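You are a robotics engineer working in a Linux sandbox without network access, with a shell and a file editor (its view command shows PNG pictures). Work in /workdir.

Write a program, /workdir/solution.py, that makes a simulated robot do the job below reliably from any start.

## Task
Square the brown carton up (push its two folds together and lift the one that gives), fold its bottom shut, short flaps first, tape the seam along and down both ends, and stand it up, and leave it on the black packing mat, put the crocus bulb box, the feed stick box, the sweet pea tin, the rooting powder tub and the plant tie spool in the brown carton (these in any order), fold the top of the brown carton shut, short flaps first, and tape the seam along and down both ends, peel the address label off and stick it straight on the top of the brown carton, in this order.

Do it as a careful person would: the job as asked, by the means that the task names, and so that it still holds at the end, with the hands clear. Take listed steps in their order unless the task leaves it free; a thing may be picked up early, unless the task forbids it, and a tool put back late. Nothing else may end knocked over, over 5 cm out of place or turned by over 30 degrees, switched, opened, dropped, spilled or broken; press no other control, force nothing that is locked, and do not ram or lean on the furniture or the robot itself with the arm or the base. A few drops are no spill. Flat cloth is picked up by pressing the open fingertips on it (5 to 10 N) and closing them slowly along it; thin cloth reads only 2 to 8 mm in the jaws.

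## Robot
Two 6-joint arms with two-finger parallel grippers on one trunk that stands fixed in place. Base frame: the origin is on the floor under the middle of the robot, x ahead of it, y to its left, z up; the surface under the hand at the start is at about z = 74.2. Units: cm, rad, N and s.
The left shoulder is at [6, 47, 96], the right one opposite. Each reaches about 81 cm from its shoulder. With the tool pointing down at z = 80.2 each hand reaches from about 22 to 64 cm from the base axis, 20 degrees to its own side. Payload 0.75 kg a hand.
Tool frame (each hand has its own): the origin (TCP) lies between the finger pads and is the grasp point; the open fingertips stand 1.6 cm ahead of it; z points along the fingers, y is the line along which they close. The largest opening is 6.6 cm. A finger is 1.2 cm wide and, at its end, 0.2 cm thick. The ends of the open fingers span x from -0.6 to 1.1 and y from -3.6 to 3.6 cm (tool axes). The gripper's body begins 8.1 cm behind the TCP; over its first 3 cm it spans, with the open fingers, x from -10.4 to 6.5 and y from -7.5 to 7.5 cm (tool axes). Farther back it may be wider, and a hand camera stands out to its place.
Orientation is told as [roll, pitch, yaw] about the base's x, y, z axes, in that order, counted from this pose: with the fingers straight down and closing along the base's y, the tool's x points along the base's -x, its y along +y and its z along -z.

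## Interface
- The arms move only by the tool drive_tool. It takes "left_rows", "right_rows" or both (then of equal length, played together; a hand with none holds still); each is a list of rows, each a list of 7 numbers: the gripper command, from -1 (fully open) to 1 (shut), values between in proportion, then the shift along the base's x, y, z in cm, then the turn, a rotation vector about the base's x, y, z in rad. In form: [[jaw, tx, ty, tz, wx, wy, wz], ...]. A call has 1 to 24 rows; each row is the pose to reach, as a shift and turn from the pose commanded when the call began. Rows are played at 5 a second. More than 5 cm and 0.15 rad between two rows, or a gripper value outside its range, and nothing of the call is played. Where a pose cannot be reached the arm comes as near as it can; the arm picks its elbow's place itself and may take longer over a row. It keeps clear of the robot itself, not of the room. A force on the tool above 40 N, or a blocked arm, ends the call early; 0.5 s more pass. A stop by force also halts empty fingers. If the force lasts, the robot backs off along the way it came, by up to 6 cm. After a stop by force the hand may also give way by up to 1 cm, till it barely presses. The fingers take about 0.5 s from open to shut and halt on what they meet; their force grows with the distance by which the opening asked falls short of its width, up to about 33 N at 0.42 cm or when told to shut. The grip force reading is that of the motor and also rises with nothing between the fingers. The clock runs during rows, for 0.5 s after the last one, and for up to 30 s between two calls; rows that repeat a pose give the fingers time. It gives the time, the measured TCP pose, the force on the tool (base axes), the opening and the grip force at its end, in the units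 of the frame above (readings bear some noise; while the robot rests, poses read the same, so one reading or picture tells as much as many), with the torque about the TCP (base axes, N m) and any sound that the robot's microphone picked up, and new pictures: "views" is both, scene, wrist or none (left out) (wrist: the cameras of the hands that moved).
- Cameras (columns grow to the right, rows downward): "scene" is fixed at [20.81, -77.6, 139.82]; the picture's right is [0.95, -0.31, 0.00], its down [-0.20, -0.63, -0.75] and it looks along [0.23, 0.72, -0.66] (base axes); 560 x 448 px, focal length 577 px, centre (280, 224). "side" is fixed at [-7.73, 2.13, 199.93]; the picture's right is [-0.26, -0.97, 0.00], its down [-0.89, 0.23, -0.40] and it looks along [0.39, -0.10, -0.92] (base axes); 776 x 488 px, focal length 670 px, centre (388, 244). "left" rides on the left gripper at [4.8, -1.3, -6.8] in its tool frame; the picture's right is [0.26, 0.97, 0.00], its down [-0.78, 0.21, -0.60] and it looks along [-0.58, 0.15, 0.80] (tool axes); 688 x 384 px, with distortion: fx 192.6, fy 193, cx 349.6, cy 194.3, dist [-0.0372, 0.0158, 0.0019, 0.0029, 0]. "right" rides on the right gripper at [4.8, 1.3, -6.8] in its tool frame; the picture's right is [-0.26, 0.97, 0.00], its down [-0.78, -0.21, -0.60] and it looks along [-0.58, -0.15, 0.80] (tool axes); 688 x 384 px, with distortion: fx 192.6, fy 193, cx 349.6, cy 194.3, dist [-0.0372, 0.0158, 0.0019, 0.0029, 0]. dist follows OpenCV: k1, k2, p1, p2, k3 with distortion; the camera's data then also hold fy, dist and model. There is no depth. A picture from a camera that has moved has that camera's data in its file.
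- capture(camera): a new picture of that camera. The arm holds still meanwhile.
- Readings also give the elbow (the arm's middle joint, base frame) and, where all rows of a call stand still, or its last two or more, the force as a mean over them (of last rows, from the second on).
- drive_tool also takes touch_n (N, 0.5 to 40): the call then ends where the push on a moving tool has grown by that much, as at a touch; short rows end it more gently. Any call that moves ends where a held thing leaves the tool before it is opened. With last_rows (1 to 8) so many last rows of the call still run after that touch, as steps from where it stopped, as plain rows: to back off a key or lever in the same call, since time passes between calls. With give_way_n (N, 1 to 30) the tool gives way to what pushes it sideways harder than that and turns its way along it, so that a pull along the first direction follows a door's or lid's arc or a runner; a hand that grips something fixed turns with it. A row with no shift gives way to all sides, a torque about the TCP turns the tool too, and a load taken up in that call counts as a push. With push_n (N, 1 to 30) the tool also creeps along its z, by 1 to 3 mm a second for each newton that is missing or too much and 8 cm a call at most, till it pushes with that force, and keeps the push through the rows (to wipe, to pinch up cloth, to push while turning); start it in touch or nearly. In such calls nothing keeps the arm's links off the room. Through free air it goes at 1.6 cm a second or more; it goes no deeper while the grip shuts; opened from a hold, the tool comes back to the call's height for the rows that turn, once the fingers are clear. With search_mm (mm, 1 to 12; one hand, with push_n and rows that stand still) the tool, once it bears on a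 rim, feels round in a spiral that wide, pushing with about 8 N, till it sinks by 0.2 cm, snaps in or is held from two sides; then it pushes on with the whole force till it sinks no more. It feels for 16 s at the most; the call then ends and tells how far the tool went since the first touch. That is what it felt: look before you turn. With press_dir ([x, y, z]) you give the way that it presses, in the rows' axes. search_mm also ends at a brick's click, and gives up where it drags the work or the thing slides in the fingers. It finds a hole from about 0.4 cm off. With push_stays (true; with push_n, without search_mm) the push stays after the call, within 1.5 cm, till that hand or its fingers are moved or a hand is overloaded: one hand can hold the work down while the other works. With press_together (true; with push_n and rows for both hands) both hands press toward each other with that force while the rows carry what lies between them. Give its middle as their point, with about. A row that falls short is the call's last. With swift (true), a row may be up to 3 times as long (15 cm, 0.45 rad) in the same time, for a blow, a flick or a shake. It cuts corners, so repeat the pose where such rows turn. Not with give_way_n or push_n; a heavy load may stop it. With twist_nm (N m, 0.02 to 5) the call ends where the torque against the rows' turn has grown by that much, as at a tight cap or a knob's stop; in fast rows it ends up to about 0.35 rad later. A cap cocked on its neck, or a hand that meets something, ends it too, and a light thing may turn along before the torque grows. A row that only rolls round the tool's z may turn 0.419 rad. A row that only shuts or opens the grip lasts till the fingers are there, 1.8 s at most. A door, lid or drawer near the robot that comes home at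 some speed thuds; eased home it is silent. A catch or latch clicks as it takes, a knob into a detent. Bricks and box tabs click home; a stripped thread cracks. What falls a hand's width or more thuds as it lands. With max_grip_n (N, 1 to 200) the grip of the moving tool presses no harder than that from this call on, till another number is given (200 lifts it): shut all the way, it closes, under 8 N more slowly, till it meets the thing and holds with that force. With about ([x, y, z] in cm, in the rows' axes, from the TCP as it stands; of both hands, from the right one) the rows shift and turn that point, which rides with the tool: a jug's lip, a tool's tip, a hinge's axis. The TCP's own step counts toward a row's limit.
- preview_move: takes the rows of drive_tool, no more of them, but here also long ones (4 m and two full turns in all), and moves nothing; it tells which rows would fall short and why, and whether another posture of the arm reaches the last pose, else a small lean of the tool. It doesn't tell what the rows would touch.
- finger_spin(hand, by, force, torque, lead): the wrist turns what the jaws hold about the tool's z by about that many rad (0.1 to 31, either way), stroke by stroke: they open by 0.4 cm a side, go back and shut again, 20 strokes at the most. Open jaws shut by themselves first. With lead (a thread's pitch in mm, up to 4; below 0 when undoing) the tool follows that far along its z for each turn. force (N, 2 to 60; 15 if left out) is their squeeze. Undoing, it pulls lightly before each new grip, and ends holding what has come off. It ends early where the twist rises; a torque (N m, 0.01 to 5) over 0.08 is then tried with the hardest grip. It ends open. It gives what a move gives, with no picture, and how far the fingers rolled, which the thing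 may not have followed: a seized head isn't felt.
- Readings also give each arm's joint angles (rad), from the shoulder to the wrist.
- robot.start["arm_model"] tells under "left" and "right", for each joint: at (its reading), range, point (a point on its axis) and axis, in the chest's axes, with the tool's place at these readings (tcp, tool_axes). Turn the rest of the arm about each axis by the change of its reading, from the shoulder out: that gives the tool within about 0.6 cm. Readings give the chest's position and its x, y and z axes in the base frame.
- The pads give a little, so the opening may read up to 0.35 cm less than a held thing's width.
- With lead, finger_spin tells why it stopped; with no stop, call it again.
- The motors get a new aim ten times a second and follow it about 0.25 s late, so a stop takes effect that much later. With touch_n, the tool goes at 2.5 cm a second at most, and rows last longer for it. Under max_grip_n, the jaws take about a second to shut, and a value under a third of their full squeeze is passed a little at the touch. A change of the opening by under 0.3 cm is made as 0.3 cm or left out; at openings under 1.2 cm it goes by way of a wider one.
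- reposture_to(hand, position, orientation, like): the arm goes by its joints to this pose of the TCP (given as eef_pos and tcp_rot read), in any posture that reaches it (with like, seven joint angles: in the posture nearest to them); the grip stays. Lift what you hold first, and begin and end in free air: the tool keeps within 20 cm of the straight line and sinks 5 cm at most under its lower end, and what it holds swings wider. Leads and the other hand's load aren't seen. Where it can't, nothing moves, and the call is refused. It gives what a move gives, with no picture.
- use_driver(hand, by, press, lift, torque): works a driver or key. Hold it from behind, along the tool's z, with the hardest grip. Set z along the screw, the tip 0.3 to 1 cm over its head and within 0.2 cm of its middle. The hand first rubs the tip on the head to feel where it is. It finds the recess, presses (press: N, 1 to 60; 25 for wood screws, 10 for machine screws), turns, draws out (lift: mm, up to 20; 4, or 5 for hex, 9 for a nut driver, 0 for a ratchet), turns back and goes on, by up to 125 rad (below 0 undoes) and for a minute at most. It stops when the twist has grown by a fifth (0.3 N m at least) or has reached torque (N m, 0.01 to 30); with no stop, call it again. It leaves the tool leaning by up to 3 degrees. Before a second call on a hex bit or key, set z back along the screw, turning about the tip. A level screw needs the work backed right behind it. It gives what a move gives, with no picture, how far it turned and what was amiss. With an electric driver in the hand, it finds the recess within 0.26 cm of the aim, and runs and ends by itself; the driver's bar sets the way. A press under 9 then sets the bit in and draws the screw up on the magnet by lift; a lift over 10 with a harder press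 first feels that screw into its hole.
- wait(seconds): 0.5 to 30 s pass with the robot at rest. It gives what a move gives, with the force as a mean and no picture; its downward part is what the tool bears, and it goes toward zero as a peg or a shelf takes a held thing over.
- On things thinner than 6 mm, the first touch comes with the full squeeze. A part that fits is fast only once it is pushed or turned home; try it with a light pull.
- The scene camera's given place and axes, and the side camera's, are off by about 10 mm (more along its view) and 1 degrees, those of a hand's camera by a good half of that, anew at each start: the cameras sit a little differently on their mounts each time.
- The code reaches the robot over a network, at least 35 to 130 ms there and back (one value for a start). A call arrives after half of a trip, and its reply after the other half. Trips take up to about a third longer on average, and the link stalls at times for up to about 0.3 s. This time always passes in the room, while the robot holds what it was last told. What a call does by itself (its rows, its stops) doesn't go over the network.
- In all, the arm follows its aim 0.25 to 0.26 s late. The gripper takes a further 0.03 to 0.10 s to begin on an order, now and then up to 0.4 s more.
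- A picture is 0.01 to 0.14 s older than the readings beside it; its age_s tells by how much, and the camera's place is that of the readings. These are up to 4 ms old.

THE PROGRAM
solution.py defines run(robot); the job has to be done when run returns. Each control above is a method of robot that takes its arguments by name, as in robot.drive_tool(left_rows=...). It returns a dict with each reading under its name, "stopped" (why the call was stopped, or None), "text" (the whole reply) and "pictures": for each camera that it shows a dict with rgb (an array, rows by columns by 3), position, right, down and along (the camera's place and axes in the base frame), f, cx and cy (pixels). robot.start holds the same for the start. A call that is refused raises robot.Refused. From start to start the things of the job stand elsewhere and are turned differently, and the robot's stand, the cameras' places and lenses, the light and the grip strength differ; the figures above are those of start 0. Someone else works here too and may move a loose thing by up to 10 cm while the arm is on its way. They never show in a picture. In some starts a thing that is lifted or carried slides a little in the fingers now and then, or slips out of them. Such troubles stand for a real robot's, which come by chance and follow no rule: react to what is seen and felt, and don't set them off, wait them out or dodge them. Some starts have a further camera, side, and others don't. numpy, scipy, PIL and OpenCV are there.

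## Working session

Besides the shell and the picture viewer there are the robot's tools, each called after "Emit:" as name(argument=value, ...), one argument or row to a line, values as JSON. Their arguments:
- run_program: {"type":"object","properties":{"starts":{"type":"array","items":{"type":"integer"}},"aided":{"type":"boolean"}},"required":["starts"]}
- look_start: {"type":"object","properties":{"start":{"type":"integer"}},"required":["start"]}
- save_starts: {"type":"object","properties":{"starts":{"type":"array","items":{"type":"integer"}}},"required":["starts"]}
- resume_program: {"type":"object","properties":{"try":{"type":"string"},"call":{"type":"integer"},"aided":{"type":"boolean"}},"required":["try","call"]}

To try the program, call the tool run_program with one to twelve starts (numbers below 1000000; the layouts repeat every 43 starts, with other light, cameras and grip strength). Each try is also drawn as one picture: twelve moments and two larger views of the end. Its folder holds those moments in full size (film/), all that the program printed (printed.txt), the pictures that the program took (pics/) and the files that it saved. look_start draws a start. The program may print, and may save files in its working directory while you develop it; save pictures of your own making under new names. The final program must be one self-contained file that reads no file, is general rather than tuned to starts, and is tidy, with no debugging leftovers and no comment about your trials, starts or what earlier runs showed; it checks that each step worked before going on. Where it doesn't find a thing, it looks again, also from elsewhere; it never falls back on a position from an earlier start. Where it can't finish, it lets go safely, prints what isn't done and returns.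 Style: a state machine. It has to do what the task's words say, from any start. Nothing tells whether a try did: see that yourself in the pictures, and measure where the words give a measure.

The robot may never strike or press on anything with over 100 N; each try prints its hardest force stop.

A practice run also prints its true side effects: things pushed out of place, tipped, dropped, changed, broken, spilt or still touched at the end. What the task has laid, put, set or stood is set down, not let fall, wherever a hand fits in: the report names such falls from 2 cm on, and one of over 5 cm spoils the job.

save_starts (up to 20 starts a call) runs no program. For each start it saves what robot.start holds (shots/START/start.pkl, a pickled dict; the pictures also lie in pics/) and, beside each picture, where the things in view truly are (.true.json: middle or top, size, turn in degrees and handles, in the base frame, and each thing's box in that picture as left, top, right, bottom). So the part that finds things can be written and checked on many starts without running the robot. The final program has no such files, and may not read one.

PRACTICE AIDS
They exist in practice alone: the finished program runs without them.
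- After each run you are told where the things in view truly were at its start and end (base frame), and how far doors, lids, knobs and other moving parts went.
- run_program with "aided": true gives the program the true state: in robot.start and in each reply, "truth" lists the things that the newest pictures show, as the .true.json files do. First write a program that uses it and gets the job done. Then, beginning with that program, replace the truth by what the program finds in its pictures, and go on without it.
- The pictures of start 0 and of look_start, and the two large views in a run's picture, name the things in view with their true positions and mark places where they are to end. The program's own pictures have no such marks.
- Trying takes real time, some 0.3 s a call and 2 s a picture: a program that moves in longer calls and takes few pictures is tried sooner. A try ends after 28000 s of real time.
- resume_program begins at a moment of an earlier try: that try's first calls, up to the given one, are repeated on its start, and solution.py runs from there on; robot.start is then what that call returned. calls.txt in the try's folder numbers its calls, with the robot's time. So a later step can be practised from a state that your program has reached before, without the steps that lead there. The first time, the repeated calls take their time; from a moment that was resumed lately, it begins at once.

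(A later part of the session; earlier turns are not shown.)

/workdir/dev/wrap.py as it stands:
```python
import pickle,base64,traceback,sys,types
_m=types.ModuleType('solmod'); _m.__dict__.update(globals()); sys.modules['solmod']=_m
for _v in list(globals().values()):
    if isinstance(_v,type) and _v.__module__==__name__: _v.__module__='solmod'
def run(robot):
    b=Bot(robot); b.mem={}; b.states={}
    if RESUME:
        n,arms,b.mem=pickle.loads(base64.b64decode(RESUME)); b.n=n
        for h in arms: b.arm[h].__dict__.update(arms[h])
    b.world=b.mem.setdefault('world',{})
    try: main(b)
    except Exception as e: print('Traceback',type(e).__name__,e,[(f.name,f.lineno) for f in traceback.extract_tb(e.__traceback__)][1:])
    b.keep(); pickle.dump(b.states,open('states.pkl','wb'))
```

```bash
cd /workdir && sed -n 430,860p src/70_job.py
```

```text
        robot.move(right, on_wall(0, -0.3))
        robot.settle(right)
        robot.set_opening(right, 0, rows=2)
        dbg('wall')
        check(0.1 < right.width < 0.8, 'the end wall is not in the hand')
        robot.move(right, *[on_wall(share, -0.2) for share in np.linspace(0, 1, 13)], step=2, touching=True)
        robot.set_opening(right, 4.3)
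        robot.shift(right, 11 * Z)
        carton.pose = vec(*end[:2], CLOSING_YAW, *carton.pose[[3, 5, 4, 7, 6]])
        self.note(carton)
        self.locate(carton)
        return 'pack'

    # ------------------------------------------------------------------------ the goods

    def grips(self, arm, thing, place, need, pitches=PITCHES, rolls=(0,), skip=()):
        """The ways (turn, pitch, roll) for a hand to come down astride a thing there with room to spare, handiest first."""
        ahead = heading(place[:2] - arm.true.shoulder[:2])
        turns = sorted(range(0, 360, 180 if thing.period else 30), key=lambda turn: abs(wrap(place[2] + turn - ahead)))
        for roll, pitch, turn in product(rolls if thing.period else (0,), pitches, turns):
            tip, tool = astride(thing, place, turn, pitch, roll)[:2]
            if all(self.robot.clearance(arm, Goal(tip + up * Z, tool), (thing.name, *skip)) > need for up in (0.6, HOVER)):
                yield turn, pitch, roll

    def plan(self, arm, thing, places):
        """A grip on the thing, and the first of the places where it can be set down with that grip; or None."""
        for need in (0.9, 0.4, 0):
            tried = set()
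            for grip in self.grips(arm, thing, thing.place, need, rolls=ROLLS):
                for place in () if grip[1] in tried else places:
                    for release in self.grips(arm, thing, place, need, grip[1:2]):
                        return grip, place, release
                tried.add(grip[1])

    def hover_over(self, arm, thing, grip):
        """Bring the hand over a thing, with its camera looking at a slant, and see that the thing is still there."""
        robot, before = self.robot, thing.pose
        tip, tool = astride(thing, thing.place, *grip)[:2]
        goals = [Goal(tip + HOVER * Z + share * max(0, 3 + 0.15 * grip[1]) * np.cross(tool[:, 1], -Z), tool) for share in (1, 0.5, 0)]
        robot.travel({arm: next((goal for goal in goals if robot.clearance(arm, goal) > 0.8), goals[-1])})
        views = self.eyes.look(arm.side)
        if not (thing.track(views) or thing.track(views + self.eyes.look(*(name for name in self.eyes.mounts if name != arm.side)))):
            self.look_for(thing)
            raise Failed('the %s is not where it was' % thing.name)
        self.note(thing)
        check(norm((thing.pose - before) * [1, 1, 0.1]) < 2.5, 'the %s has moved' % thing.name)

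    def pick_up(self, arm, thing, grip):
        """Look at the thing from just above, take it and lift it."""
        robot = self.robot
        self.hover_over(arm, thing, grip)
        tip, tool = astride(thing, thing.place, *grip)[:2]
        robot.move(arm, (tip + 4 * Z, tool), (tip + 3 * Z,))
        robot.settle(arm)
        robot.move(arm, (tip,), step=1)
        robot.settle(arm, within=0.35, times=1)
        good_dbg('astride %s' % (grip,), arm, thing)
        check(arm.at[2] - tip[2] < 1, 'a finger has landed on the %s' % thing.name)
        robot.set_opening(arm, 0, rows=2)
        self.in_hand = arm, thing, (tip, tool)
        self.check_grip()
        del robot.room[thing.name]
        ends = np.outer([-1, 0, 1], np.cross(tool[:, 1], Z)) * (thing.size[0] - thing.size[1]) / 2
        arm.carried = np.c_[(thing.centre + ends - tip) @ tool + TIP, np.full(3, thing.size[1] / 2 + 0.2)]
        robot.move(arm, (tip + HOVER * Z,), step=2)
        good_dbg('lifted', arm, thing)

    def check_grip(self):
        arm, thing, _ = self.in_hand
        check(-0.8 < arm.width - thing.size[1] < 0.6, 'the %s is not in the hand' % thing.name)

    def set_down(self, tip, tool, up=HOVER, width=None):
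        """Carry the thing in the hand to above its place, lower it, let go and draw back."""
        robot, (arm, thing, _) = self.robot, self.in_hand
        robot.travel({arm: Goal(tip + up * Z, tool, 0)}, speed=0.8)
        if width is None:
            self.check_grip()
        robot.move(arm, (tip + 2.5 * Z,), step=2.5)
        robot.settle(arm)
        robot.move(arm, (tip + 0.1 * Z,), step=0.8, touching=True)
        good_dbg('set', arm, thing)
        if width is None:
            self.check_grip()
            check(arm.at[2] - tip[2] < 2, 'the %s does not go down to its place' % thing.name)
        robot.set_opening(arm, min(FULL_WIDTH, arm.width + 1.2), rows=2)
        self.in_hand = None
        arm.empty_hand()
        robot.move(arm, (tip + 3 * Z - 1.5 * tool[:, 1] * tool[2, 1],), step=1.5, touching=True)
        robot.move(arm, (tip + up * Z,), opening=FULL_WIDTH)
        good_dbg('left', arm, thing)

    def bring(self, arm, thing, places):
        """Move a thing to the first of the places that will do. False if the arm has no way to."""
        plan = self.plan(arm, thing, places)
        if plan:
            grip, place, release = plan
            self.park(self.robot.other(arm))
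            self.pick_up(arm, thing, grip)
            self.set_down(*astride(thing, place, *release)[:2])
            thing.pose, thing.base = place[:3], place[3]
            self.note(thing)
        return bool(plan)

    def look_for(self, thing):
        """Look all over the bench for one of the goods."""
        robot, views = self.robot, []
        for pose in (SURVEY[k] for k in (7, 4, 0, 5, 3, 1)):
            goals = {arm: survey_goal(arm, *pose) for arm in robot.arms}
            robot.travel({arm: goal for arm, goal in goals.items() if robot.clearance(arm, goal) > 2})
            views += self.eyes.look(*(SIGN if views else self.eyes.mounts))
            for thing.base in sorted({thing.base, TABLE_Z}, reverse=True) if len(views) > 5 else ():
                if self.see(thing, views):
                    return
        raise Failed('the %s is not to be seen' % thing.name)

    def keep_out(self):
        """Where no goods may stand: round the carton's spot, and where goods pass from hand to hand."""
        return [Solid(at_height(self.spot, TABLE_Z), (33, 33, 20), round=True),
                Solid(self.stage, (13, 13, 20), round=True)]

    def is_in_the_way(self, thing):
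        robot, zones = self.robot, self.keep_out()[:1 if thing is self.goods[0] else 2]
        if any(thing.solid().distance(at_height(zone.centre, thing.centre[2])) < zone.half[0] for zone in zones):
            return True
        others = [name for name in robot.room if name != thing.name]
        if self.carton.flat and max(robot.clearance(self.left, self.at_fold(self.left, self.carton.pose, 0, 0.9, lean), others)
                                    for lean in (2, 14)) < -0.2:
            return True
        robot.room['open carton'] = Carton(UPRIGHT_RIM, (*self.spot[:2], CLOSING_YAW, 0, 0, 0, SPLAYED, SPLAYED)).solid()
        hemmed_in = not any(self.grips(self.left, thing, thing.place, 0.3, rolls=ROLLS[:3], skip=[other.name for other in self.goods]))
        del robot.room['open carton']
        return hemmed_in

    def free_places(self, thing, shunned):
        """Places to the left of the mat that are clear of everything and far from the shunned things, the nearest first."""
        x, y = self.mat.pose[:2]
        solids = Solids(self.keep_out() + [other.solid() for other in self.goods if other is not thing]
                        + [Solid(other.centre, (2 * NEAR - 10, 2 * NEAR - 10, 20), round=True) for other in shunned])
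        places = [vec(px, py, heading(vec(px, py) - self.left.true.shoulder[:2]), TABLE_Z)
                  for px in np.arange(x - 9, x + 19, 3) for py in np.arange(max(y + 31, 12), 50, 3)]
        places = [place for place in places if solids.distance(at_height(place, TABLE_Z + 1)) > thing.size[0] / 2 + 3.5]
        return sorted(places, key=lambda place: norm(place[:2] - thing.pose[:2]))

    def move_aside(self, thing, shunned=()):
        """Bring a thing to a free place; the right hand passes it on by way of the flat carton."""
        x, y = self.carton.pose[:2]
        return (self.bring(self.left, thing, self.free_places(thing, shunned))
                or self.carton.flat and thing.base == TABLE_Z
                and self.bring(self.right, thing, [vec(x - 3, min(y + 12, 0), yaw, MAT_Z + 1.1) for yaw in (90, 60)]))

    def clear_round(self, thing):
        """Move aside one of the goods that hem a thing in."""
        gaps = {other: norm(other.centre - thing.centre) for other in self.goods if other is not thing}
        check(any(self.move_aside(other, [thing]) for other in sorted(gaps, key=gaps.get) if gaps[other] < NEAR),
              'no hand gets at the %s' % thing.name)

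    def make_room(self):
        """Move aside the goods that will be in the way, or that no hand will get at once the carton stands."""
        in_the_way = sorted(filter(self.is_in_the_way, self.goods), key=lambda thing: (-thing.base, -thing.pose[1]))
        if not in_the_way:
            return 'square_up' if self.carton.flat else 'pack'
        if not any(map(self.move_aside, in_the_way)):
            self.clear_round(in_the_way[0])
        return 'make_room'

    def pack(self):
        """Put the next of the goods into the carton: the left hand brings it near, the right one puts it in."""
        robot, right, carton, thing = self.robot, self.right, self.carton, self.goods[0]
        pitches = (-15, -10, -20, -5, -25)
        grip = next(self.grips(right, thing, thing.place, 0.3, pitches), None)
        if grip is None:
            places = [vec(*(self.stage[:2] + way), yaw, TABLE_Z) for way in product((0, 2), (0, 2, -2, 4)) for yaw in (65, 50, 80)]
            places = [place for place in places if any(self.grips(right, thing, place, 0.9, pitches))]
            if not self.bring(self.left, thing, places):
                self.clear_round(thing)
            return 'pack'
        self.locate(carton)
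        self.park(self.left)
        self.pick_up(right, thing, grip)
        across, up, roll = SLOTS[thing.name]
        slot = vec(*carton.at(0, across)[:2], carton.pose[2], FLOOR_Z + up)
        self.set_down(*astride(thing, slot, 0, grip[1], roll)[:2], up=20 - up)
        self.goods.pop(0)
        return 'pack' if self.goods else 'fold_short_flaps'

    # ------------------------------------------------------------------------ taping

    def rolling_up(self):
        """Stops for the roller's lower end while the gun, which is too heavy to lift flat, rolls upright on it."""
        lying, upright = frame(-Z, self.gun.axes[:, 0]), gun_tool(CLOSING_YAW, 10)
        shares = np.linspace(self.handle_roll() / 87, 1, 16)
        tools = [between((ZERO, lying), (ZERO, upright), share)[1] for share in shares]
        aside = np.clip(35 + self.gun.pose[1] - self.carton.pose[1], 0, 6) * np.clip(4 * (shares - shares[0]), 0, 1)
        return [(at_height(self.gun.pose, TABLE_Z + 0.1 + 1.2 * norm(tool[:2, 2])) - way * Y, tool)
                for tool, way in zip(tools, aside)]

    def handle_roll(self):
        """By how much the hand must roll at the gun's handle for the forearm to stay within its range."""
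        def spare(roll):
            return min(0.05, margin(self.right.true.inverse(*self.at_handle(roll=roll), bend=-1)))
        return max((10.5, 12, 14, 16, 18), key=spare)

    def at_handle(self, up=0.0, ahead=0.0, roll=None):
        axes, roll = self.gun.axes, (roll or self.handle_roll()) + 0.3 * up
        return at_height(self.gun.pose, 76 + up) + axes @ vec(ahead - 18.6, 3.36, 0), axes @ about(X, roll) @ frame(-Z, X)

    def bend_right_wrist(self, bend):
        """Swing the wrist over to its other bend, at a place with free air all round."""
        tools = {1: DOWN, -1: about(X, 20) @ frame(-Z, X)}
        for place in (vec(36, -48, 95), vec(34, -54, 98), vec(38, -52, 101)):
            if self.right.bend != bend:
                self.robot.travel({self.right: Goal(place, tools[-bend], self.right.opening, ZERO)})
                with suppress(Failed):
                    self.robot.reposture(self.right, place, tools[bend], bend)
        check(self.right.bend == bend, 'the right wrist does not swing over')

    def hover_over_gun(self):
        for up in (17, 21, 15, 19):
            before = self.gun.pose
            self.robot.travel({self.right: Goal(*self.at_handle(up, 4), FULL_WIDTH, ZERO)})
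            views = self.eyes.look('right')
            seen = self.gun.track(views) or self.see(self.gun, views + self.eyes.look('scene'))
            self.note(self.gun)
            if seen and norm((self.gun.pose - before) * [1, 1, 0.2]) < 3:
                return
        raise Failed('the tape gun is not to be seen')

    def take_gun(self):
        robot, right = self.robot, self.right
        self.bend_right_wrist(-1)
        self.hover_over_gun()
        robot.move(right, self.at_handle(6), opening=4.3)
        robot.move(right, self.at_handle(), step=1.2)
        robot.settle(right)
        robot.set_opening(right, 0, rows=2)
        dbg('gun')
        self.in_hand = right, self.gun, None
        check(1.6 < right.width < 3.3, 'the tape gun is not in the hand')
        del robot.room[self.gun.name]
        right.point, right.load = ROLLER + 2.9 * Z, (0.002, GUN_MIDDLE)
        robot.move(right, *self.rolling_up(), touching=True)
        right.load, right.carried = (0.005, GUN_MIDDLE), GUN_BALLS
        robot.shift(right, 4.7 * Z)
        dbg('up')
        check(abs(right.width - 2.1) < 0.3, 'the tape gun sits askew in the hand')

    def put_gun_back(self):
        robot, right = self.robot, self.right
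        stops = self.rolling_up()[::-1]
        robot.travel({right: Goal(stops[0][0] + 6.7 * Z, stops[0][1], 0, ROLLER + 2.9 * Z)})
        robot.move(right, (stops[0][0] + 1.2 * Z,), step=1.5)
        right.load = (0.002, GUN_MIDDLE)
        robot.move(right, *stops, touching=True)
        right.empty_hand()
        right.point = ZERO
        robot.move(right, self.at_handle(), step=1, touching=True)
        robot.set_opening(right, 4.3, rows=2)
        self.in_hand = None
        self.note(self.gun)
        robot.move(right, self.at_handle(7))
        self.bend_right_wrist(1)

    def tape_seam(self):
        """Roll the tape up one end wall, along the seam and down the other wall, where the blade cuts it."""
        robot, left, right, carton = self.robot, self.left, self.right, self.carton

        def roller(s, up, tilt, along=0.0, down=0.0):
            return carton.at(s, 0, up), gun_tool(carton.pose[2], tilt), along * carton.e - down * Z

        def roll(*steps, touching=True):
            robot.move(right, *[roller(*step) for step in steps], step=1, touching=touching)
            gun_dbg(carton)

        robot.sounds = ''
        robot.travel({right: Goal(*roller(15, -5.3, -10)[:2], 0, ROLLER)})
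        robot.settle(right)
        gun_dbg(carton)
        roll((12.7, -5.3, -10), (12.6, -5.3, -10, -4))
        for up in (3, 4, 5):
            roll((12.6, 1.2, -10, -4), (12.3, up, -10, -2, -1))
            roll((10.2, up - 0.1, -10, -1, -1))
            if right.width < 2.3:
                break
        roll((9.4, 1.9, -10, 0, 3), (8.5, 1.8, -10, 0, 8), (2.5, 1.8, -5, 0, 8))
        check(right.width < 2.3 and norm(right.at - right.wanted) < 2, 'the roller does not get round the corner')
        robot.move(left, (None, None, ZERO), (left.wanted + 3 * Z - carton.e,))
        side, hold = azimuth(carton.pose[2] + 125), carton.at(1, 4, 0.55)
        robot.travel({left: Goal(hold + 10 * (side + Z), leaning(side, 58, -Z), 0)})
        roll((-3.5, 1.8, 10, 0, 8), (-9.5, 1.8, 45, 0, 8))
        robot.move(left, (hold + 1.5 * Z,))
        robot.move(left, (hold, None, -16 * Z), touching=True)
        roll((-11.6, 1.7, 54, 0, 5), (-13.1, 1, 57, 0, 2), (-13.5, -0.3, 59), (-13.1, -1, 59))
        roll((-12.5, -1.3, 59, 4), (-12.5, -4.6, 59, 4))
        for up, tilt in ((-5, 54), (-5.4, 49), (-5.8, 44), (-6.2, 39)):
            roll((-12.5, up, tilt, 4))
        roll((-15.5, -6.4, 35), (-18, -6.4, 29), (-18, 5, 23), touching=False)
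        check('snap' in robot.sounds, 'the tape is not cut')

    # ------------------------------------------------------------------------ the label

    def slide_over(self):
        """Take the carton between both hands and slide it to the left of the mat, out of the way to the label."""
        robot, carton = self.robot, self.carton
        self.locate(carton)
        start, end = carton.pose[:3], vec(*self.mat.pose[:2], 0) + vec(-1, 11, 15)

        def on_wall(arm, share, force=0.0, out=0.0, up=0.0):
            x, y, yaw = start + (end - start) * [share ** 2, share ** 2, share * (2 - share)]
            along, side = azimuth(yaw), azimuth(yaw - 90 * SIGN[arm.side])
            return (vec(x, y, carton.rim - 2.5 + up) + (8.4 + out) * side - 4 * along,
                    leaning(unit(side - along), 34 - 16 * share, side) if arm is self.left else leaning(side, 26, side), -force * side)

        robot.travel({arm: Goal(*on_wall(arm, 0, 0, 3, 4)[:2], 0 if arm is self.left else FULL_WIDTH) for arm in robot.arms})
        steps = ([(0, 0, 2.5, 1), (0, 0, 0.7), (0, 2)] + [(share, 10) for share in np.linspace(0, 1, 14)]
                 + [(1, 2), (1, 0, 1), (1, 0, 3, 1), (1, 0, 5, 6)])
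        robot.move_both(lambda arm: [on_wall(arm, *step) for step in steps], touching=True, step=9)
        carton.pose[:3] = end
        self.note(carton)
        self.locate(carton)
        check(norm((carton.pose[:3] - end) * [0.8, 1, 0.2]) < 3.5, 'the carton did not slide along')
        return 'put_label_on'

    def put_label_on(self):
        """Peel the label off by its free end, lay it along the seam, pin it with the left hand and let go."""
        robot, left, right, carton, label = self.robot, self.left, self.right, self.carton, self.label
        self.locate(label, [right])
        self.bend_right_wrist(-1)
        ahead = label.axes[:, 0]
        pinch = at_height(label.centre - 3.6 * ahead, label.base + label.size[2] - 0.15)
        tool = max((label_tool(label.pose[2], dip) for dip in (22, 28, 34)),
                   key=lambda tool: min(0.8, robot.clearance(right, Goal(pinch - 2 * ahead, tool, 3), ['feeder', 'label'])))
        robot.travel({right: Goal(pinch - 5 * ahead + Z, tool, 3), left: self.on_label(3, 8, 8, 0)})
        robot.move(right, (pinch - 2.5 * ahead,), step=1.5)
        robot.settle(right)
        robot.move(right, (pinch,), step=0.7, touching=True)
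        robot.set_opening(right, 0, rows=2)
        good_dbg('pinched', right, label, 'right')
        robot.move(right, *[(pinch - back * ahead + up * Z,) for back, up in ((6, 6), (10, 9), (10, 14))], step=0.8)
        good_dbg('peeled', right, label, 'right', 'scene')
        right.carried = LABEL_BALLS
        robot.travel({right: Goal(carton.at(-1.5, 0, 12), label_tool(carton.pose[2]), 0)}, speed=0.5)
        robot.move(right, (carton.at(-1.5, 0, 8.4),), step=1.5)
        robot.settle(right)
        good_dbg('over', right, label, 'right', 'left')
        check(not label.track(self.eyes.look('scene')), 'the label is still on its feeder')
        robot.rows_per_call = 8
        robot.move(right, *[(carton.at(s, 0, up),) for s, up in ((-1.5, 5.4), (-2.6, 3.4), (-3.4, 1.6))], step=0.7)
        good_dbg('laid', right, label, 'left')
        robot.move(left, self.on_label(3, 0, 2.5)[:2])
        robot.move(left, (carton.at(3, 0, 0.5),), (None, None, -8 * Z), step=1, touching=True)
        robot.set_opening(right, 1.3, rows=2)
        right.empty_hand()
        robot.move(right, (carton.at(-8.4, 0, 1.6),), step=0.6, touching=True)
        robot.move(right, (carton.at(-12, 0, 8),), (carton.at(-14, -5, 14),))
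        good_dbg('out', right, label, 'left')
        label.pose, label.base = carton.pose[:3].copy(), carton.rim + 0.4 - label.size[2]
        return 'press_label'

    def on_label(self, s, n, up, opening=3.2):
        carton = self.carton
        return Goal(carton.at(s, n, up), leaning(carton.n, 42, -carton.n), opening)

    def press_label(self):
        """Dab the label down all over with the left fingertips."""
        robot, left, carton, label = self.robot, self.left, self.carton, self.label
        robot.move(left, (None, None, ZERO), (left.wanted + 2 * Z,))
        robot.move(left, self.on_label(3, 0, 3)[:2], opening=3.2)
        before = label.centre
        for along, across in product((3.2, -3.2), (0, 2.7, -2.7)):
            place = at_height(before, carton.rim + 0.5) + label.axes @ vec(along, across, 0)
            robot.move(left, (place + 2 * Z,), (place,), (None, None, -8 * Z), step=1.5, touching=True)
            robot.move(left, (None, None, ZERO), (place + 2.5 * Z,), step=1.5)
            good_dbg('dab', left, label)
        self.locate(label, [left])
        check(norm(label.centre - before) < 1.3, 'the label is not pressed down all over')
        check(abs(wrap(label.pose[2] - carton.pose[2], 180)) < 8, 'the label is not straight')
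        return 'done'

    # ------------------------------------------------------------------------ troubles

    def draw_back(self, arm):
        """Bring a hand out of touch, the way it came and up."""
        if not self.in_hand or self.in_hand[0] is not arm:
            self.robot.set_opening(arm, max(arm.width, 4))
        for way in (2 * Z - arm.tool[:, 2], Z, -arm.tool[:, 2]):
            try:
                return self.robot.shift(arm, unit(way) * np.clip(97 - arm.wanted[2], 0.1, 12), step=1.5)
            except Failed:
                continue

    def free_hands(self):
        """Draw the hands back, and put what one of them holds back where it was."""
        for arm in self.robot.arms:
            self.draw_back(arm)
        if self.in_hand:
            arm, thing, taken = self.in_hand
            if thing is self.gun and arm.width > 1:
                self.put_gun_back()
            elif arm.width > 1:
                self.set_down(*taken, width=arm.width)
            self.in_hand = None
            arm.empty_hand()
            self.note(thing)
        if self.label.base == TABLE_Z:
            self.bend_right_wrist(1)

    def step(self, state):
        """Run a state and give the next one. After a trouble, free the hands and try again."""
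        for self.attempt in range(TRIES):
            try:
                return getattr(self, state)()
            except Failed as trouble:
                print('%s: %s' % (state, trouble))
            for _ in range(2):
                with suppress(Failed):
                    self.free_hands()
                    break
        raise Failed('it did not work in %d tries' % TRIES)


def run(robot):
    job, state = Job(robot), 'survey'
    try:
        while state != 'done':
            state = job.step(state)
    except (Failed, robot.Refused) as trouble:
        print('Not done: %s and all after it (%s).' % (state.replace('_', ' '), trouble))
```

```bash
cd /workdir && cat tmp/x1.py; echo ------; cat tmp/x2.py; echo -----; cat mk
```

```text
def x_prep(self):
    self.fold_long_flaps(); self.locate(self.carton,[self.right]); self.take_gun()
    return 'x_tape'
def x_tape(self):
    self.tape_seam(); self.put_gun_away()
    return 'x_look'
def x_look(self):
    robot,c=self.robot,self.carton; ims=[]
    for arm,s in ((self.right,1),(self.left,-1))[bool(self.in_hand):]:
        t=c.at(11.3*s,0,-3); goals=[]
        for dip,turn,roll,d in product((30,45,20),(0,30,-30),(-X,-Z,Y,-Y,X),(20,25)):
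            sight=-(s*azimuth(c.pose[2]+turn)*cos(dip)+Z*sin(dip))
            g=Goal(t-d*sight,frame(sight,roll)@about(Y,15),point=self.eyes.mounts[arm.side][0])
            if robot.clearance(arm,g)>1.5: goals.append(g); break
        if not goals: print('no view',s); continue
        robot.travel({arm:goals[0]}); v=self.eyes.look(arm.side)[0]
        u,w=v.pixels(t[None])[0].astype(int); im=cv2.copyMakeBorder(v.rgb[:,:,::-1].copy(),200,200,200,200,0)
        ims.append(cv2.resize(im[w+110:w+290,u+110:u+290],(400,400),interpolation=cv2.INTER_CUBIC))
    cv2.imwrite('ends.png',np.hstack(ims))
    return 'done'
def tools(self):
    robot, left, right, carton = self.robot, self.left, self.right, self.carton
    def roller(s, up, tilt, along=0.0, down=0.0, yaw=0.0):
        return carton.at(s, 0, up), gun_tool(carton.pose[2]+yaw, tilt), along * carton.e - down * Z
    def roll(*steps, touching=True, step=1):
        robot.move(right, *[roller(*st) for st in steps], step=step, touching=touching)
        gun_dbg(carton)
    return robot, left, right, carton, roller, roll
def x_start(self):
    robot, left, right, carton, roller, roll = tools(self)
    robot.travel({right: Goal(*roller(15, -5.3, -10)[:2], 0, ROLLER)})
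    for tilt,f,yaw in TRIALS:
        print('trial',tilt,f,yaw); robot.sounds=''
        try:
            robot.move(right,roller(14.5,-5.3,tilt,0,0,yaw)); robot.settle(right)
            roll((12.7,-5.3,tilt,0,0,yaw),(12.6,-5.3,tilt,-f,0,yaw))
            roll((12.6,-0.5,tilt,-f,0,yaw))
            if 'rip' in robot.sounds: break
            robot.move(right,roller(14.5,-0.5,tilt,0,0,yaw))
        except Unreachable as e: print(e)
    return 'done'
def x_new(self):
    robot, left, right, carton, roller, roll = tools(self)
    robot.sounds=''
    robot.travel({right: Goal(*roller(15, -2.7, -61)[:2], 0, ROLLER)})
    robot.settle(right); gun_dbg(carton)
    roll((12.8,-2.7,-61),(12.7,-2.7,-61,-4))
    roll((12.7,1.6,-61,-4))
    roll((12.5,3.8,-50,-2,-1))
    roll((11.5,3.7,-35,-1,-1),(9.2,3.2,-25,-1,-1))
    roll((8.2,1.9,-20,0,3),(7.3,1.8,-15,0,8),(2.5,1.8,-5,0,8))
    robot.move(left, (None, None, ZERO), (left.wanted + 3 * Z - carton.e,))
    side, hold = azimuth(carton.pose[2] + 125), carton.at(1, 4, 0.55)
    robot.travel({left: Goal(hold + 10 * (side + Z), leaning(side, 58, -Z), 0)})
    roll((-3.5, 1.8, 10, 0, 8), (-9.5, 1.8, 45, 0, 8))
    robot.move(left, (hold + 1.5 * Z,))
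    robot.move(left, (hold, None, -16 * Z), touching=True)
    roll((-11.6, 1.7, 56, 0, 5), (-13.1, 1, 61, 0, 2), (-13.5, -0.3, FAR), (-13.1, -1, FAR))
    roll((-12.7, -1.3, FAR, FF))
    roll((-12.7, -5, FAR, FF))
    for up, tilt in ((-5.2, 56), (-5.4, 49), (-5.8, 44), (-6.2, 39)):
        roll((-12.5, up, tilt, 4))
    roll((-15.5, -6.4, 35), (-18, -6.4, 29), (-18, 5, 23), touching=False)
    self.put_gun_away()
    return 'x_look'
def x_a(self):
    robot, left, right, carton, roller, roll = tools(self)
    robot.travel({right: Goal(*roller(15, -2.7, -61)[:2], 0, ROLLER)})
    robot.settle(right)
    roll((12.8,-2.7,-61),(12.7,-2.7,-61,-4),(12.7,1.6,-61,-4))
    roll((12.5,3.8,-50,-2,-1),(11.5,3.7,-35,-1,-1),(9.2,3.2,-25,-1,-1))
    roll((8.2,1.9,-20,0,3),(7.3,1.8,-15,0,8),(2.5,1.8,-5,0,8))
    robot.move(left, (None, None, ZERO), (left.wanted + 3 * Z - carton.e,))
    side, hold = azimuth(carton.pose[2] + 125), carton.at(1, 4, 0.55)
    robot.travel({left: Goal(hold + 10 * (side + Z), leaning(side, 58, -Z), 0)})
    roll((-3.5, 1.8, 10, 0, 8), (-9.5, 1.7, 25, 0, 8))
    robot.move(left, (hold + 1.5 * Z,))
    robot.move(left, (hold, None, -16 * Z), touching=True)
    return 'x_b'
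def x_b(self):
    robot, left, right, carton, roller, roll = tools(self)
    for st in STEPS: roll(st)
    roll((-15.5, -6.4, 35), (-18, -6.4, 29), (-18, 5, 23), touching=False)
    robot.move(right,roller(-12,12,0),roller(10,12,0))
    robot.move(left, (None, None, ZERO), (left.wanted + 6 * carton.n + 5 * Z,))
    return 'x_look'
------
STEPS=[(-12.3,1.4,30,0,6),(-12.9,1.0,45,3.5,4),(-12.8,0.3,60,5,1),(-12.6,-0.5,64,5),(-12.6,-2.5,64,5),(-12.6,-4.6,64,5),(-12.5,-5.2,56,4),(-12.5,-5.4,49,4),(-12.5,-5.8,44,4),(-12.5,-6.2,39,4)]
-----
#!/usr/bin/env python3
# mk [-r RUN[,RUN] STATE[:k]|CALL] [NAME=value ...] [files...]
import sys,pickle,os,py_compile,glob
os.chdir('/workdir'); a=sys.argv[1:]; res={}
if a and a[0]=='-r':
    for run in sorted(r for p in a[1].split(',') for r in glob.glob('runs/%s*'%p)):
        if not os.path.exists(run+'/states.pkl'): continue
        S=pickle.load(open(run+'/states.pkl','rb')); name,_,k=a[2].partition(':')
        hits=[n for n,v in S.items() if v[0]==name or str(n)==name]
        if len(hits)>int(k or 0): n=hits[int(k or 0)]; res[S[n][1]]=S[n][2]; print(run[5:],n,end='; ')
    a=a[3:]
opt=dict(STOP=None,FIRST=None,SIDE=False,QUIET=False,DUMP=False,ARMS='lr',FLAPS='')
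for x in a:
    if '=' in x: k,v=x.split('=',1); opt[k]=int(v) if v.isdigit() else v
src=''.join(open(f).read() for f in sorted(glob.glob('src/*.py'))+[x for x in a if '=' not in x])
src+='\n'+''.join('%s=%r\n'%kv for kv in opt.items())+'RESUME=%r\n'%res+open('dev2/wrap.py').read()
open('solution.py','w').write(src); py_compile.compile('solution.py',doraise=True)
```

```bash
cd /workdir && cat dev2/wrap.py; cat src/20_arms.py
```

```text
# ======== development wrapper
import pickle,base64,traceback,sys,types,zlib,time
np.set_printoptions(suppress=True,linewidth=220,precision=1)
_m=types.ModuleType('solmod'); sys.modules['solmod']=_m
TIMES=[]
class Link:
    def __init__(s,r,n=0):
        s.r=r; s.n=n; s.start=dict(r.start); s.Refused=r.Refused; s.truth=r.start.get('truth') or []; s.clock=r.start['clock']; s.last=r.start; s.known={}
        if not SIDE and 'pictures' in s.start: s.start['pictures']={k:v for k,v in s.start['pictures'].items() if k!='side'}
    def __getattr__(s,name):
        if name.startswith('__'): raise AttributeError(name)
        def f(**kw):
            t0=time.time(); c0=s.clock
            try: rep=getattr(s.r,name)(**kw)
            finally: TIMES.append((s.n+1,name,round(c0,1),round(time.time()-t0,1)))
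            s.n+=1; s.clock=rep.get('clock',s.clock)
            if 'left_eef_pos' in rep: s.last=rep
            s.truth=rep.get('truth') or s.truth
            if rep.get('stopped'): print('  #%d STOP'%s.n,str(rep['stopped'])[:110])
            for k in rep:
                if 'out of reach' in k: print('  #%d REACH'%s.n,k[:5],str(rep[k])[:150])
            if rep.get('heard'): print('  #%d heard'%s.n,str(rep['heard']).replace('rip, ','r')[:80])
            return rep
        return f
    def __reduce__(s): return (int,())
def T(name):
    for t in LINK.truth:
        if t['name']==name: return t
def carton_truth():
    o=[]
    for t in LINK.truth:
        n=t['name']
        if n=='brown carton': o.append('_%s y%.0f t%.0f'%(vec(*t['centre']),t['yaw'],t['tilt']))
        elif 'now' in t and (not FLAPS or 'wall' in n or FLAPS in n): o.append('%s%d'%(''.join(w[0] for w in n.split()[2:]),t['now']))
    return ' '.join(sorted(o))
def dbg(tag='',*cams):
    for c in cams: LINK.capture(camera=c)
    if QUIET: return
    print('#%d'%LINK.n,tag,*['%s%s F%s w%.1f'%(a.side[0],a.at-a.wanted,np.round(LINK.last[a.side+'_contact_force']).astype(int),a.width) for a in JOB.robot.arms if a.side[0] in ARMS],carton_truth())
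def good_dbg(tag,arm,thing,*cams):
    if QUIET>1: return
    for c in cams[:0 if QUIET else 9]: LINK.capture(camera=c)
    t=T(thing.name); c=JOB.carton; s=''
    if t:
        d=vec(*t['centre'])-arm.at; s='rel%s z%.1f yaw%.0f tilt%.0f'%(d,t['centre'][2],t['yaw'],t['tilt'])
        if hasattr(c,'rim'): k=vec(*t['centre'])-c.at(); s+=' sn%s'%vec(k@c.e,k@c.n)
    print('#%d'%LINK.n,tag,arm.side[0],arm.at-arm.wanted,'w%.2f'%arm.width,s)
def gun_dbg(carton,cam='scene'):
    if QUIET: return
    LINK.capture(camera=cam); R=JOB.right; e,n,c=carton.e,carton.n,carton.at(); d=R.at-c; g=T('red tape gun'); tr=''
    if g:
        v=vec(*g['handles'][0])-g['centre']; th=np.degrees(np.arctan2(-v@e,v[2]))-10.2; p=g['centre']+gun_tool(carton.pose[2],th)@vec(14.15,5.05,0)-c; tr=vec(p@e,p@n,p[2],th)
    print('#%d'%LINK.n,vec(d@e,d@n,d[2]),'true',tr,'F',np.round(np.array(LINK.last['right_contact_force'])@carton.axes).astype(int),'w%.2f'%R.width,true_carton(carton))
def true_carton(carton):
    t=T('brown carton')
    if not t: return ''
    e=azimuth(t['yaw']); c=vec(*t['centre'])-7.67*np.cross(Z,e)*(1 if carton.rim<90 else -1); d=c-carton.at()
    return 'carton off %s'%vec(d@carton.e,d@carton.n,wrap(t['yaw']-carton.pose[2],180))
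def overlay(views,shapes,name):
    ims=[]
    for v in views:
        im=v.rgb[:,:,::-1].copy(); im[~v.open]=im[~v.open]*0.7+np.array([60,0,0]); pts=[]
        for faces in shapes:
            for P in faces[0]:
                for a,b in zip(P,np.roll(P,1,0)):
                    L=a+(b-a)*np.linspace(0,1,8)[:,None]; L=L[v.homogeneous(L)[:,2]>1]
                    if len(L)>1:
                        uv=v.pixels(L); uv=uv[np.abs(uv).max(1)<3000]; pts.append(uv)
                        if len(uv)>1: cv2.polylines(im,[(uv*16).astype(np.int32)],False,(0,0,255),1,cv2.LINE_AA,4)
        c=np.median(np.vstack(pts),0) if pts else np.array([300,200]); x=int(np.clip(c[0]-190,0,im.shape[1]-380)); y=int(np.clip(c[1]-170,0,im.shape[0]-340))
        ims.append(im[y:y+340,x:x+380])
    cv2.imwrite(name,np.hstack(ims))
_track=Thing.track
def track(s,views,guess=None,spread=1.0,**k):
    g=vec(*(s.pose if guess is None else guess)); _r=s.refine; Q=[]
    def refine(*a,**kw): Q.append(_r(*a,**kw)); return Q[-1]
    s.refine=refine
    try: ok=_track(s,views,guess,spread,**k)
    finally: del s.refine
    if STATE!='survey':
        p,q=Q[-1]; print('#%d see %s'%(LINK.n,s.name),p,'q%.1f'%q,'moved %.1f'%norm((p-g)[:2]),(true_carton(s) if hasattr(s,'rim') else '')+carton_truth() if s.name=='carton' else T(s.name) and (T(s.name)['centre'],T(s.name).get('yaw'),T(s.name).get('tilt')))
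        overlay(views,s.shapes(p[None]),'fit%03d_%s.png'%(LINK.n,s.name.split()[0]))
        if DUMP:
            for v in views: v.colours=None
            pickle.dump((views,s,g,p,LINK.truth),open('fit%03d.pkl'%LINK.n,'wb'))
    return ok
Thing.track=track
_m.__dict__.update(globals())
for _v in list(globals().values()):
    if isinstance(_v,type) and _v.__module__==__name__: _v.__module__='solmod'
def key_of(rep): return tuple(np.round([rep['clock'],*rep['left_eef_pos'],*rep['right_eef_pos']],1))
def run(robot):
    global LINK,JOB,STATE
    stdout=sys.stdout; sys.stdout=open('log.txt','w',buffering=1)
    states={}; LINK=Link(robot); STATE='survey'; t0=time.time()
    if robot.start['clock']>0.5:
        key=min(RESUME,key=lambda k:sum(abs(a-b)*w for a,b,w in zip(k,key_of(robot.start),[0.1]+[1]*6)))
        assert abs(key[0]-robot.start['clock'])<15,'wrong call'
        LINK.n,STATE,JOB=pickle.loads(zlib.decompress(base64.b64decode(RESUME[key]))); JOB.robot.link=LINK; STATE=FIRST or STATE
    else: JOB=Job(LINK)
    try:
        while True:
            states[LINK.n]=(STATE,key_of(dict(LINK.last,clock=LINK.clock)),base64.b64encode(zlib.compress(pickle.dumps((LINK.n,STATE,JOB)))).decode())
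            if STATE=='done' or (STATE==STOP and len(states)>1): break
            print('== #%d t%.0f r%.0f'%(LINK.n,LINK.clock,time.time()-t0),STATE)
            STATE=globals()[STATE](JOB) if STATE.startswith('x_') else JOB.step(STATE) if hasattr(JOB,'step') else getattr(JOB,STATE)()
    except Exception as e: print('Traceback',type(e).__name__,e,[(f.name,f.lineno) for f in traceback.extract_tb(e.__traceback__)][1:])
    print('end #%d t%.0f real %.0f'%(LINK.n,LINK.clock,time.time()-t0)); pickle.dump(states,open('states.pkl','wb')); pickle.dump((t0,time.time(),TIMES),open('times.pkl','wb'))
    sys.stdout.close(); sys.stdout=stdout
    print(time.strftime('%H:%M:%S',time.gmtime(t0)),*[l[:150] for l in open('log.txt') if not l.startswith(('#','==','  #'))],sep=' ',end='')
# ---------------------------------------------------------------------------- arm control

STIFFNESS = vec(86, 265, 227, 70, 75, 15)                   # of the joints, N m / rad
FRICTION = {'left': vec(.0051, .0098, .0083, .0025, .0022, .006),       # by which they trail, rad
            'right': vec(.0062, .0062, .0098, .0025, .0022, .003)}
SAG = {'left': vec(.007, .002, .009, .001), 'right': vec(.0005, -.0005, .006, .0027)}
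SOFTNESS = vec(1, 1, 1, 3.3, 3, 3)
ROW_SHIFT, ROW_TURN = 4.9, 0.147

Goal = namedtuple('Goal', 'place tool opening point', defaults=(FULL_WIDTH, TIP))


class Arm:
    """One arm: where it truly is, where it should be, and the command that brings it there.

    The arm is built a little differently from what the robot is told, sags, and trails by friction.
    All poses here are true ones; only `aim`, the pose last commanded, is in the robot's own terms.
    """

    def __init__(self, side, reply):
        self.side = side
        self.told, self.true = Linkage(side), Linkage(side)
        self.bias = np.zeros(6)         # what is left of the trailing, learned in free air
        self.drift = np.zeros(6)        # the way each joint last went, -1 to 1
        self.point = TIP                # of the tool: places and forces are told for it
        self.empty_hand()
        self.read(reply)
        self.opening = self.width
        self.restart()

    def empty_hand(self):
        self.load, self.carried = (0.0, ZERO), np.zeros((0, 4))

    def read(self, reply):
        def reading(name):
            return np.array(reply[self.side + '_' + name], float)
        tool = Rotation.from_euler('xyz', reading('tcp_rot')).as_matrix() @ DOWN
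        coarse = np.delete(reading('joint angles'), 2)
        fine = self.told.inverse(reading('eef_pos'), tool, coarse)
        self.q = fine if fine is not None and norm(fine - coarse) < 0.05 else coarse
        self.p, self.tool = self.true.forward(self.q)
        self.width, self.grip = float(reading('gripper_width')), float(reading('gripper_force'))
        self.push = norm(reading('contact_force'))

    def restart(self, aim=None):
        """Go on from where the arm stands, under a command that may be only roughly known."""
        self.aim, self.unsure = aim or self.told.forward(self.q), aim is None
        self.goal, self.goal_q, self.force = (self.p, self.tool), self.q.copy(), ZERO
        self.drift = np.zeros(6)

    def correct(self, change):
        """Take in a change of the joints' offsets and of the shoulder's place and axes."""
        true = self.true
        true.offset, true.shoulder = true.offset + change[:6], true.shoulder + change[6:9]
        true.axes = rotation(change[9:]) @ true.axes
        (self.p, self.tool), self.goal = true.forward(self.q), true.forward(self.goal_q)

    def learn(self):
        """Put down to the model whatever the arm, resting in free air, is off its goal."""
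        error = self.q - self.goal_q
        if self.unsure:
            self.aim = self.told.forward(self.told.inverse(*self.aim, self.q) + error)
        else:
            self.bias = self.bias + error
        self.goal_q, self.unsure = self.q.copy(), False

    @property
    def bend(self):
        return np.sign(self.goal_q[4])

    @property
    def at(self):
        return self.p + self.tool @ self.point

    @property
    def wanted(self):
        return self.goal[0] + self.goal[1] @ self.point

    def posture(self, p, tool, bend=None):
        q = self.true.posture(p, tool, bend or self.bend, spare=0.012)
        if q is None:
            raise Unreachable('the %s arm cannot reach %s' % (self.side, p.round()))
        return q

    def sag(self, q):
        p, tool, axes, places = self.true.chain(q)
        masses = np.array([places[2], places[3], places[3] + 10 * tool[:, 2],
                           places[3] + 10 * tool[:, 0], p + tool @ self.load[1]])
        levers = (np.cross(masses[:, None] - places, -Z) * axes).sum(2) / 30
        levers[0, 2:] = levers[1, 3:] = 0
        return SOFTNESS * (np.r_[SAG[self.side], self.load[0]] @ levers)

    def line(self, *stops, step=3.0, opening=None):
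        """Rows (opening, TCP, axes, force) that lead the tool's point straight through the stops.

        A stop is (place, axes, force); what is None or left out stays as it was.
        """
        opening = self.opening if opening is None else opening
        old, point, rows = (self.wanted, self.goal[1], self.force), self.point, []
        for stop in stops:
            new = [was if now is None else now for was, now in zip(old, (*stop, None, None))]
            turn = norm(rotvec_of(new[1] @ old[1].T))
            count = int(max((norm(new[0] - old[0]) + turn * norm(point)) / step, turn / 0.1,
                            norm(new[2] - old[2]) / 4) - 1e-6) + 1
            for share in np.arange(1, count + 1) / count:
                place, tool = between(old, new, share)
                rows.append((opening, place - tool @ point, tool, old[2] + (new[2] - old[2]) * share))
            old = new
        return rows

    def commands(self, rows):
        """For each row the pose to command, and the arm's state after it."""
        q, drift, bias, result = self.goal_q, self.drift, self.bias, []
        for opening, p, tool, force in rows:
            last, q = q, self.true.inverse(p, tool, q)
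            if margin(q) < 0:
                raise Unreachable('the %s arm cannot reach %s' % (self.side, p.round()))
            drift = np.clip(drift + (q - last) / 0.0015, -1, 1)
            bias = bias * np.exp(-norm(q - last) / 1.2)
            press = self.true.jacobian(q, self.point)[:3].T @ force / 100 / STIFFNESS
            aim = self.told.forward(q - bias - self.sag(q) + FRICTION[self.side] * drift + press)
            result.append(dict(aim=aim, opening=opening, goal=(p, tool), goal_q=q, drift=drift, bias=bias,
                               force=force))
        return result


class Robot:
    """The two arms, moved in true coordinates."""

    def __init__(self, link):
        self.link = link
        self.left, self.right = self.arms = [Arm(side, link.start) for side in SIGN]
        self.room = {}                  # obstacles by name
        self.rows_per_call = 24
        self.sounds = ''

    def other(self, arm):
        return self.left if arm is self.right else self.right

    def call(self, control, **arguments):
        try:
            reply = getattr(self.link, control)(**arguments)
        except self.link.Refused as refusal:
            reply = self.link.wait(seconds=0.5)
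            for arm in self.arms:
                arm.read(reply)
                arm.restart()
            raise Failed('a call was refused (%s)' % refusal)
        if 'left_eef_pos' in reply:
            for arm in self.arms:
                arm.read(reply)
        self.sounds += str(reply.get('heard') or '')
        return reply

    def play(self, paths, free=()):
        """Play rows on one or both arms. `free` names those that end in free air."""
        length = max(map(len, paths.values()))
        plans = [arm.commands(rows + rows[-1:] * (length - len(rows))) for arm, rows in paths.items()]
        steps, last = [], [arm.aim for arm in paths]
        for states in zip(*plans):
            count = 1 + int(max(max(norm(state['aim'][0] - was[0]) / ROW_SHIFT,
                                    norm(rotvec_of(state['aim'][1] @ was[1].T)) / ROW_TURN)
                                for state, was in zip(states, last)))
            steps += [[dict(state, aim=between(was, state['aim'], k / count)) for state, was in zip(states, last)]
                      for k in range(1, count + 1)]
            last = [state['aim'] for state in states]
        for first in range(0, len(steps), self.rows_per_call):
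            batch = dict(zip(paths, zip(*steps[first:first + self.rows_per_call])))
            reply = self.call('drive_tool', **{arm.side + '_rows': [
                [self.jaw(state['opening']), *(state['aim'][0] - arm.aim[0]).tolist(),
                 *rotvec_of(state['aim'][1] @ arm.aim[1].T).tolist()] for state in states]
                for arm, states in batch.items()})
            for arm, states in batch.items():
                vars(arm).update(states[-1])
            if reply['stopped'] or any('out of reach' in key for key in reply):
                for arm in paths:
                    arm.restart()
                raise Failed('an arm was stopped (%s)' % (reply['stopped'] or 'out of reach'))
        for arm in free:
            arm.learn()

    @staticmethod
    def jaw(opening):
        return float(np.clip(1 - 2 * opening / FULL_WIDTH, -1, 1))

    def move(self, arm, *stops, touching=False, **options):
        """Lead one hand through the stops; see Arm.line."""
        self.play({arm: arm.line(*stops, **options)}, free=() if touching else [arm])

    def move_both(self, stops, touching=False, **options):
        """Lead both hands through their stops, which the function `stops` gives for an arm."""
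        self.play({arm: arm.line(*stops(arm), **options) for arm in self.arms}, free=() if touching else self.arms)

    def shift(self, arm, way, **options):
        self.move(arm, (arm.wanted + way, None, ZERO), **options)

    def settle(self, *arms, within=0.12, times=2):
        """Correct what the arms, in free air, are still off their goals."""
        for _ in range(times):
            off = [arm for arm in arms if norm(arm.at - arm.wanted) > within]
            if off:
                self.play({arm: [(arm.opening, *arm.goal, arm.force)] for arm in off}, free=off)

    def feel(self, arms, way, reach):
        """Lead the hands on in small steps till each, having begun to move, is held back."""
        going = set()
        for _ in range(int(reach / 0.2)):
            before = {arm: arm.at for arm in arms}
            self.play({arm: arm.line((arm.wanted + 0.2 * way,)) for arm in arms})
            progress = {arm: (arm.at - before[arm]) @ way for arm in arms}
            arms = [arm for arm in arms
                    if progress[arm] > 0.07 or (arm.wanted - arm.at) @ way < (0.2 if arm in going else 0.6)]
            going.update(arm for arm in arms if progress[arm] > 0.12)
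            if not arms:
                return
        raise Failed('a hand feels nothing where it should')

    def set_opening(self, arm, opening, rows=1):
        arm.opening = opening
        if self.call('drive_tool', **{arm.side + '_rows': [[self.jaw(opening), 0, 0, 0, 0, 0, 0]] * rows})['stopped']:
            arm.restart()

    def wait(self, seconds):
        self.call('wait', seconds=seconds)

    def reposture(self, arm, p, tool, bend):
        """Swing the arm by its joints to a pose, with the wrist bent the given way."""
        q = arm.posture(p, tool, bend)
        aim = arm.told.forward(q - arm.sag(q))
        self.call('reposture_to', hand=arm.side, position=aim[0].tolist(), like=np.insert(q, 2, 0).tolist(),
                  orientation=Rotation.from_matrix(aim[1] @ DOWN).as_euler('xyz').tolist())
        arm.restart(aim)
        arm.bias = arm.q - q

    def planner(self, arm, opening, other_q=None, skip=()):
        other = self.other(arm)
        other_q = other.goal_q if other_q is None else other_q
        return Planner(arm.true, np.vstack([hand_balls(opening), arm.carried]),
                       [solid for name, solid in self.room.items() if name not in skip],
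                       arm_balls(other.true, other_q, np.vstack([hand_balls(other.width), other.carried])))

    def clearance(self, arm, goal, skip=()):
        """How far the arm would be from all obstacles at a goal; far below zero if that is out of reach."""
        q = arm.true.posture(goal.place - goal.tool @ goal.point, goal.tool, arm.bend)
        return -99.0 if q is None else self.planner(arm, goal.opening, skip=skip).clearance([q])[0, :-1].min()

    def travel(self, goals, skip=(), speed=1.0, gap=2.0):
        """Bring hands to {arm: Goal} round all obstacles, together where that is safe."""
        paths, balls, ends = {}, [], {}
        for arm, (place, tool, opening, point) in goals.items():
            ends[arm], arm.point = arm.posture(place - tool @ point, tool), point
            planner = self.planner(arm, max(arm.width, opening), ends.get(self.other(arm)), skip)
            way = timed(arm.true, planner.route(arm.goal_q, ends[arm], gap), speed)
            paths[arm] = [(opening, *arm.true.forward(q), ZERO) for q in way]
            balls.append([arm_balls(arm.true, q, planner.hand) for q in way])
        together = False
        if len(balls) == 2:
            gaps = [ball_gap(*(b[min(k, len(b) - 1)] for b in balls)) for k in range(max(map(len, balls)))]
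            together = min(gaps) > min(4, gaps[0] - 0.2, gaps[-1] - 0.2)
        for part in [paths] if together else [{arm: rows} for arm, rows in paths.items()]:
            self.play(part, free=part)
```

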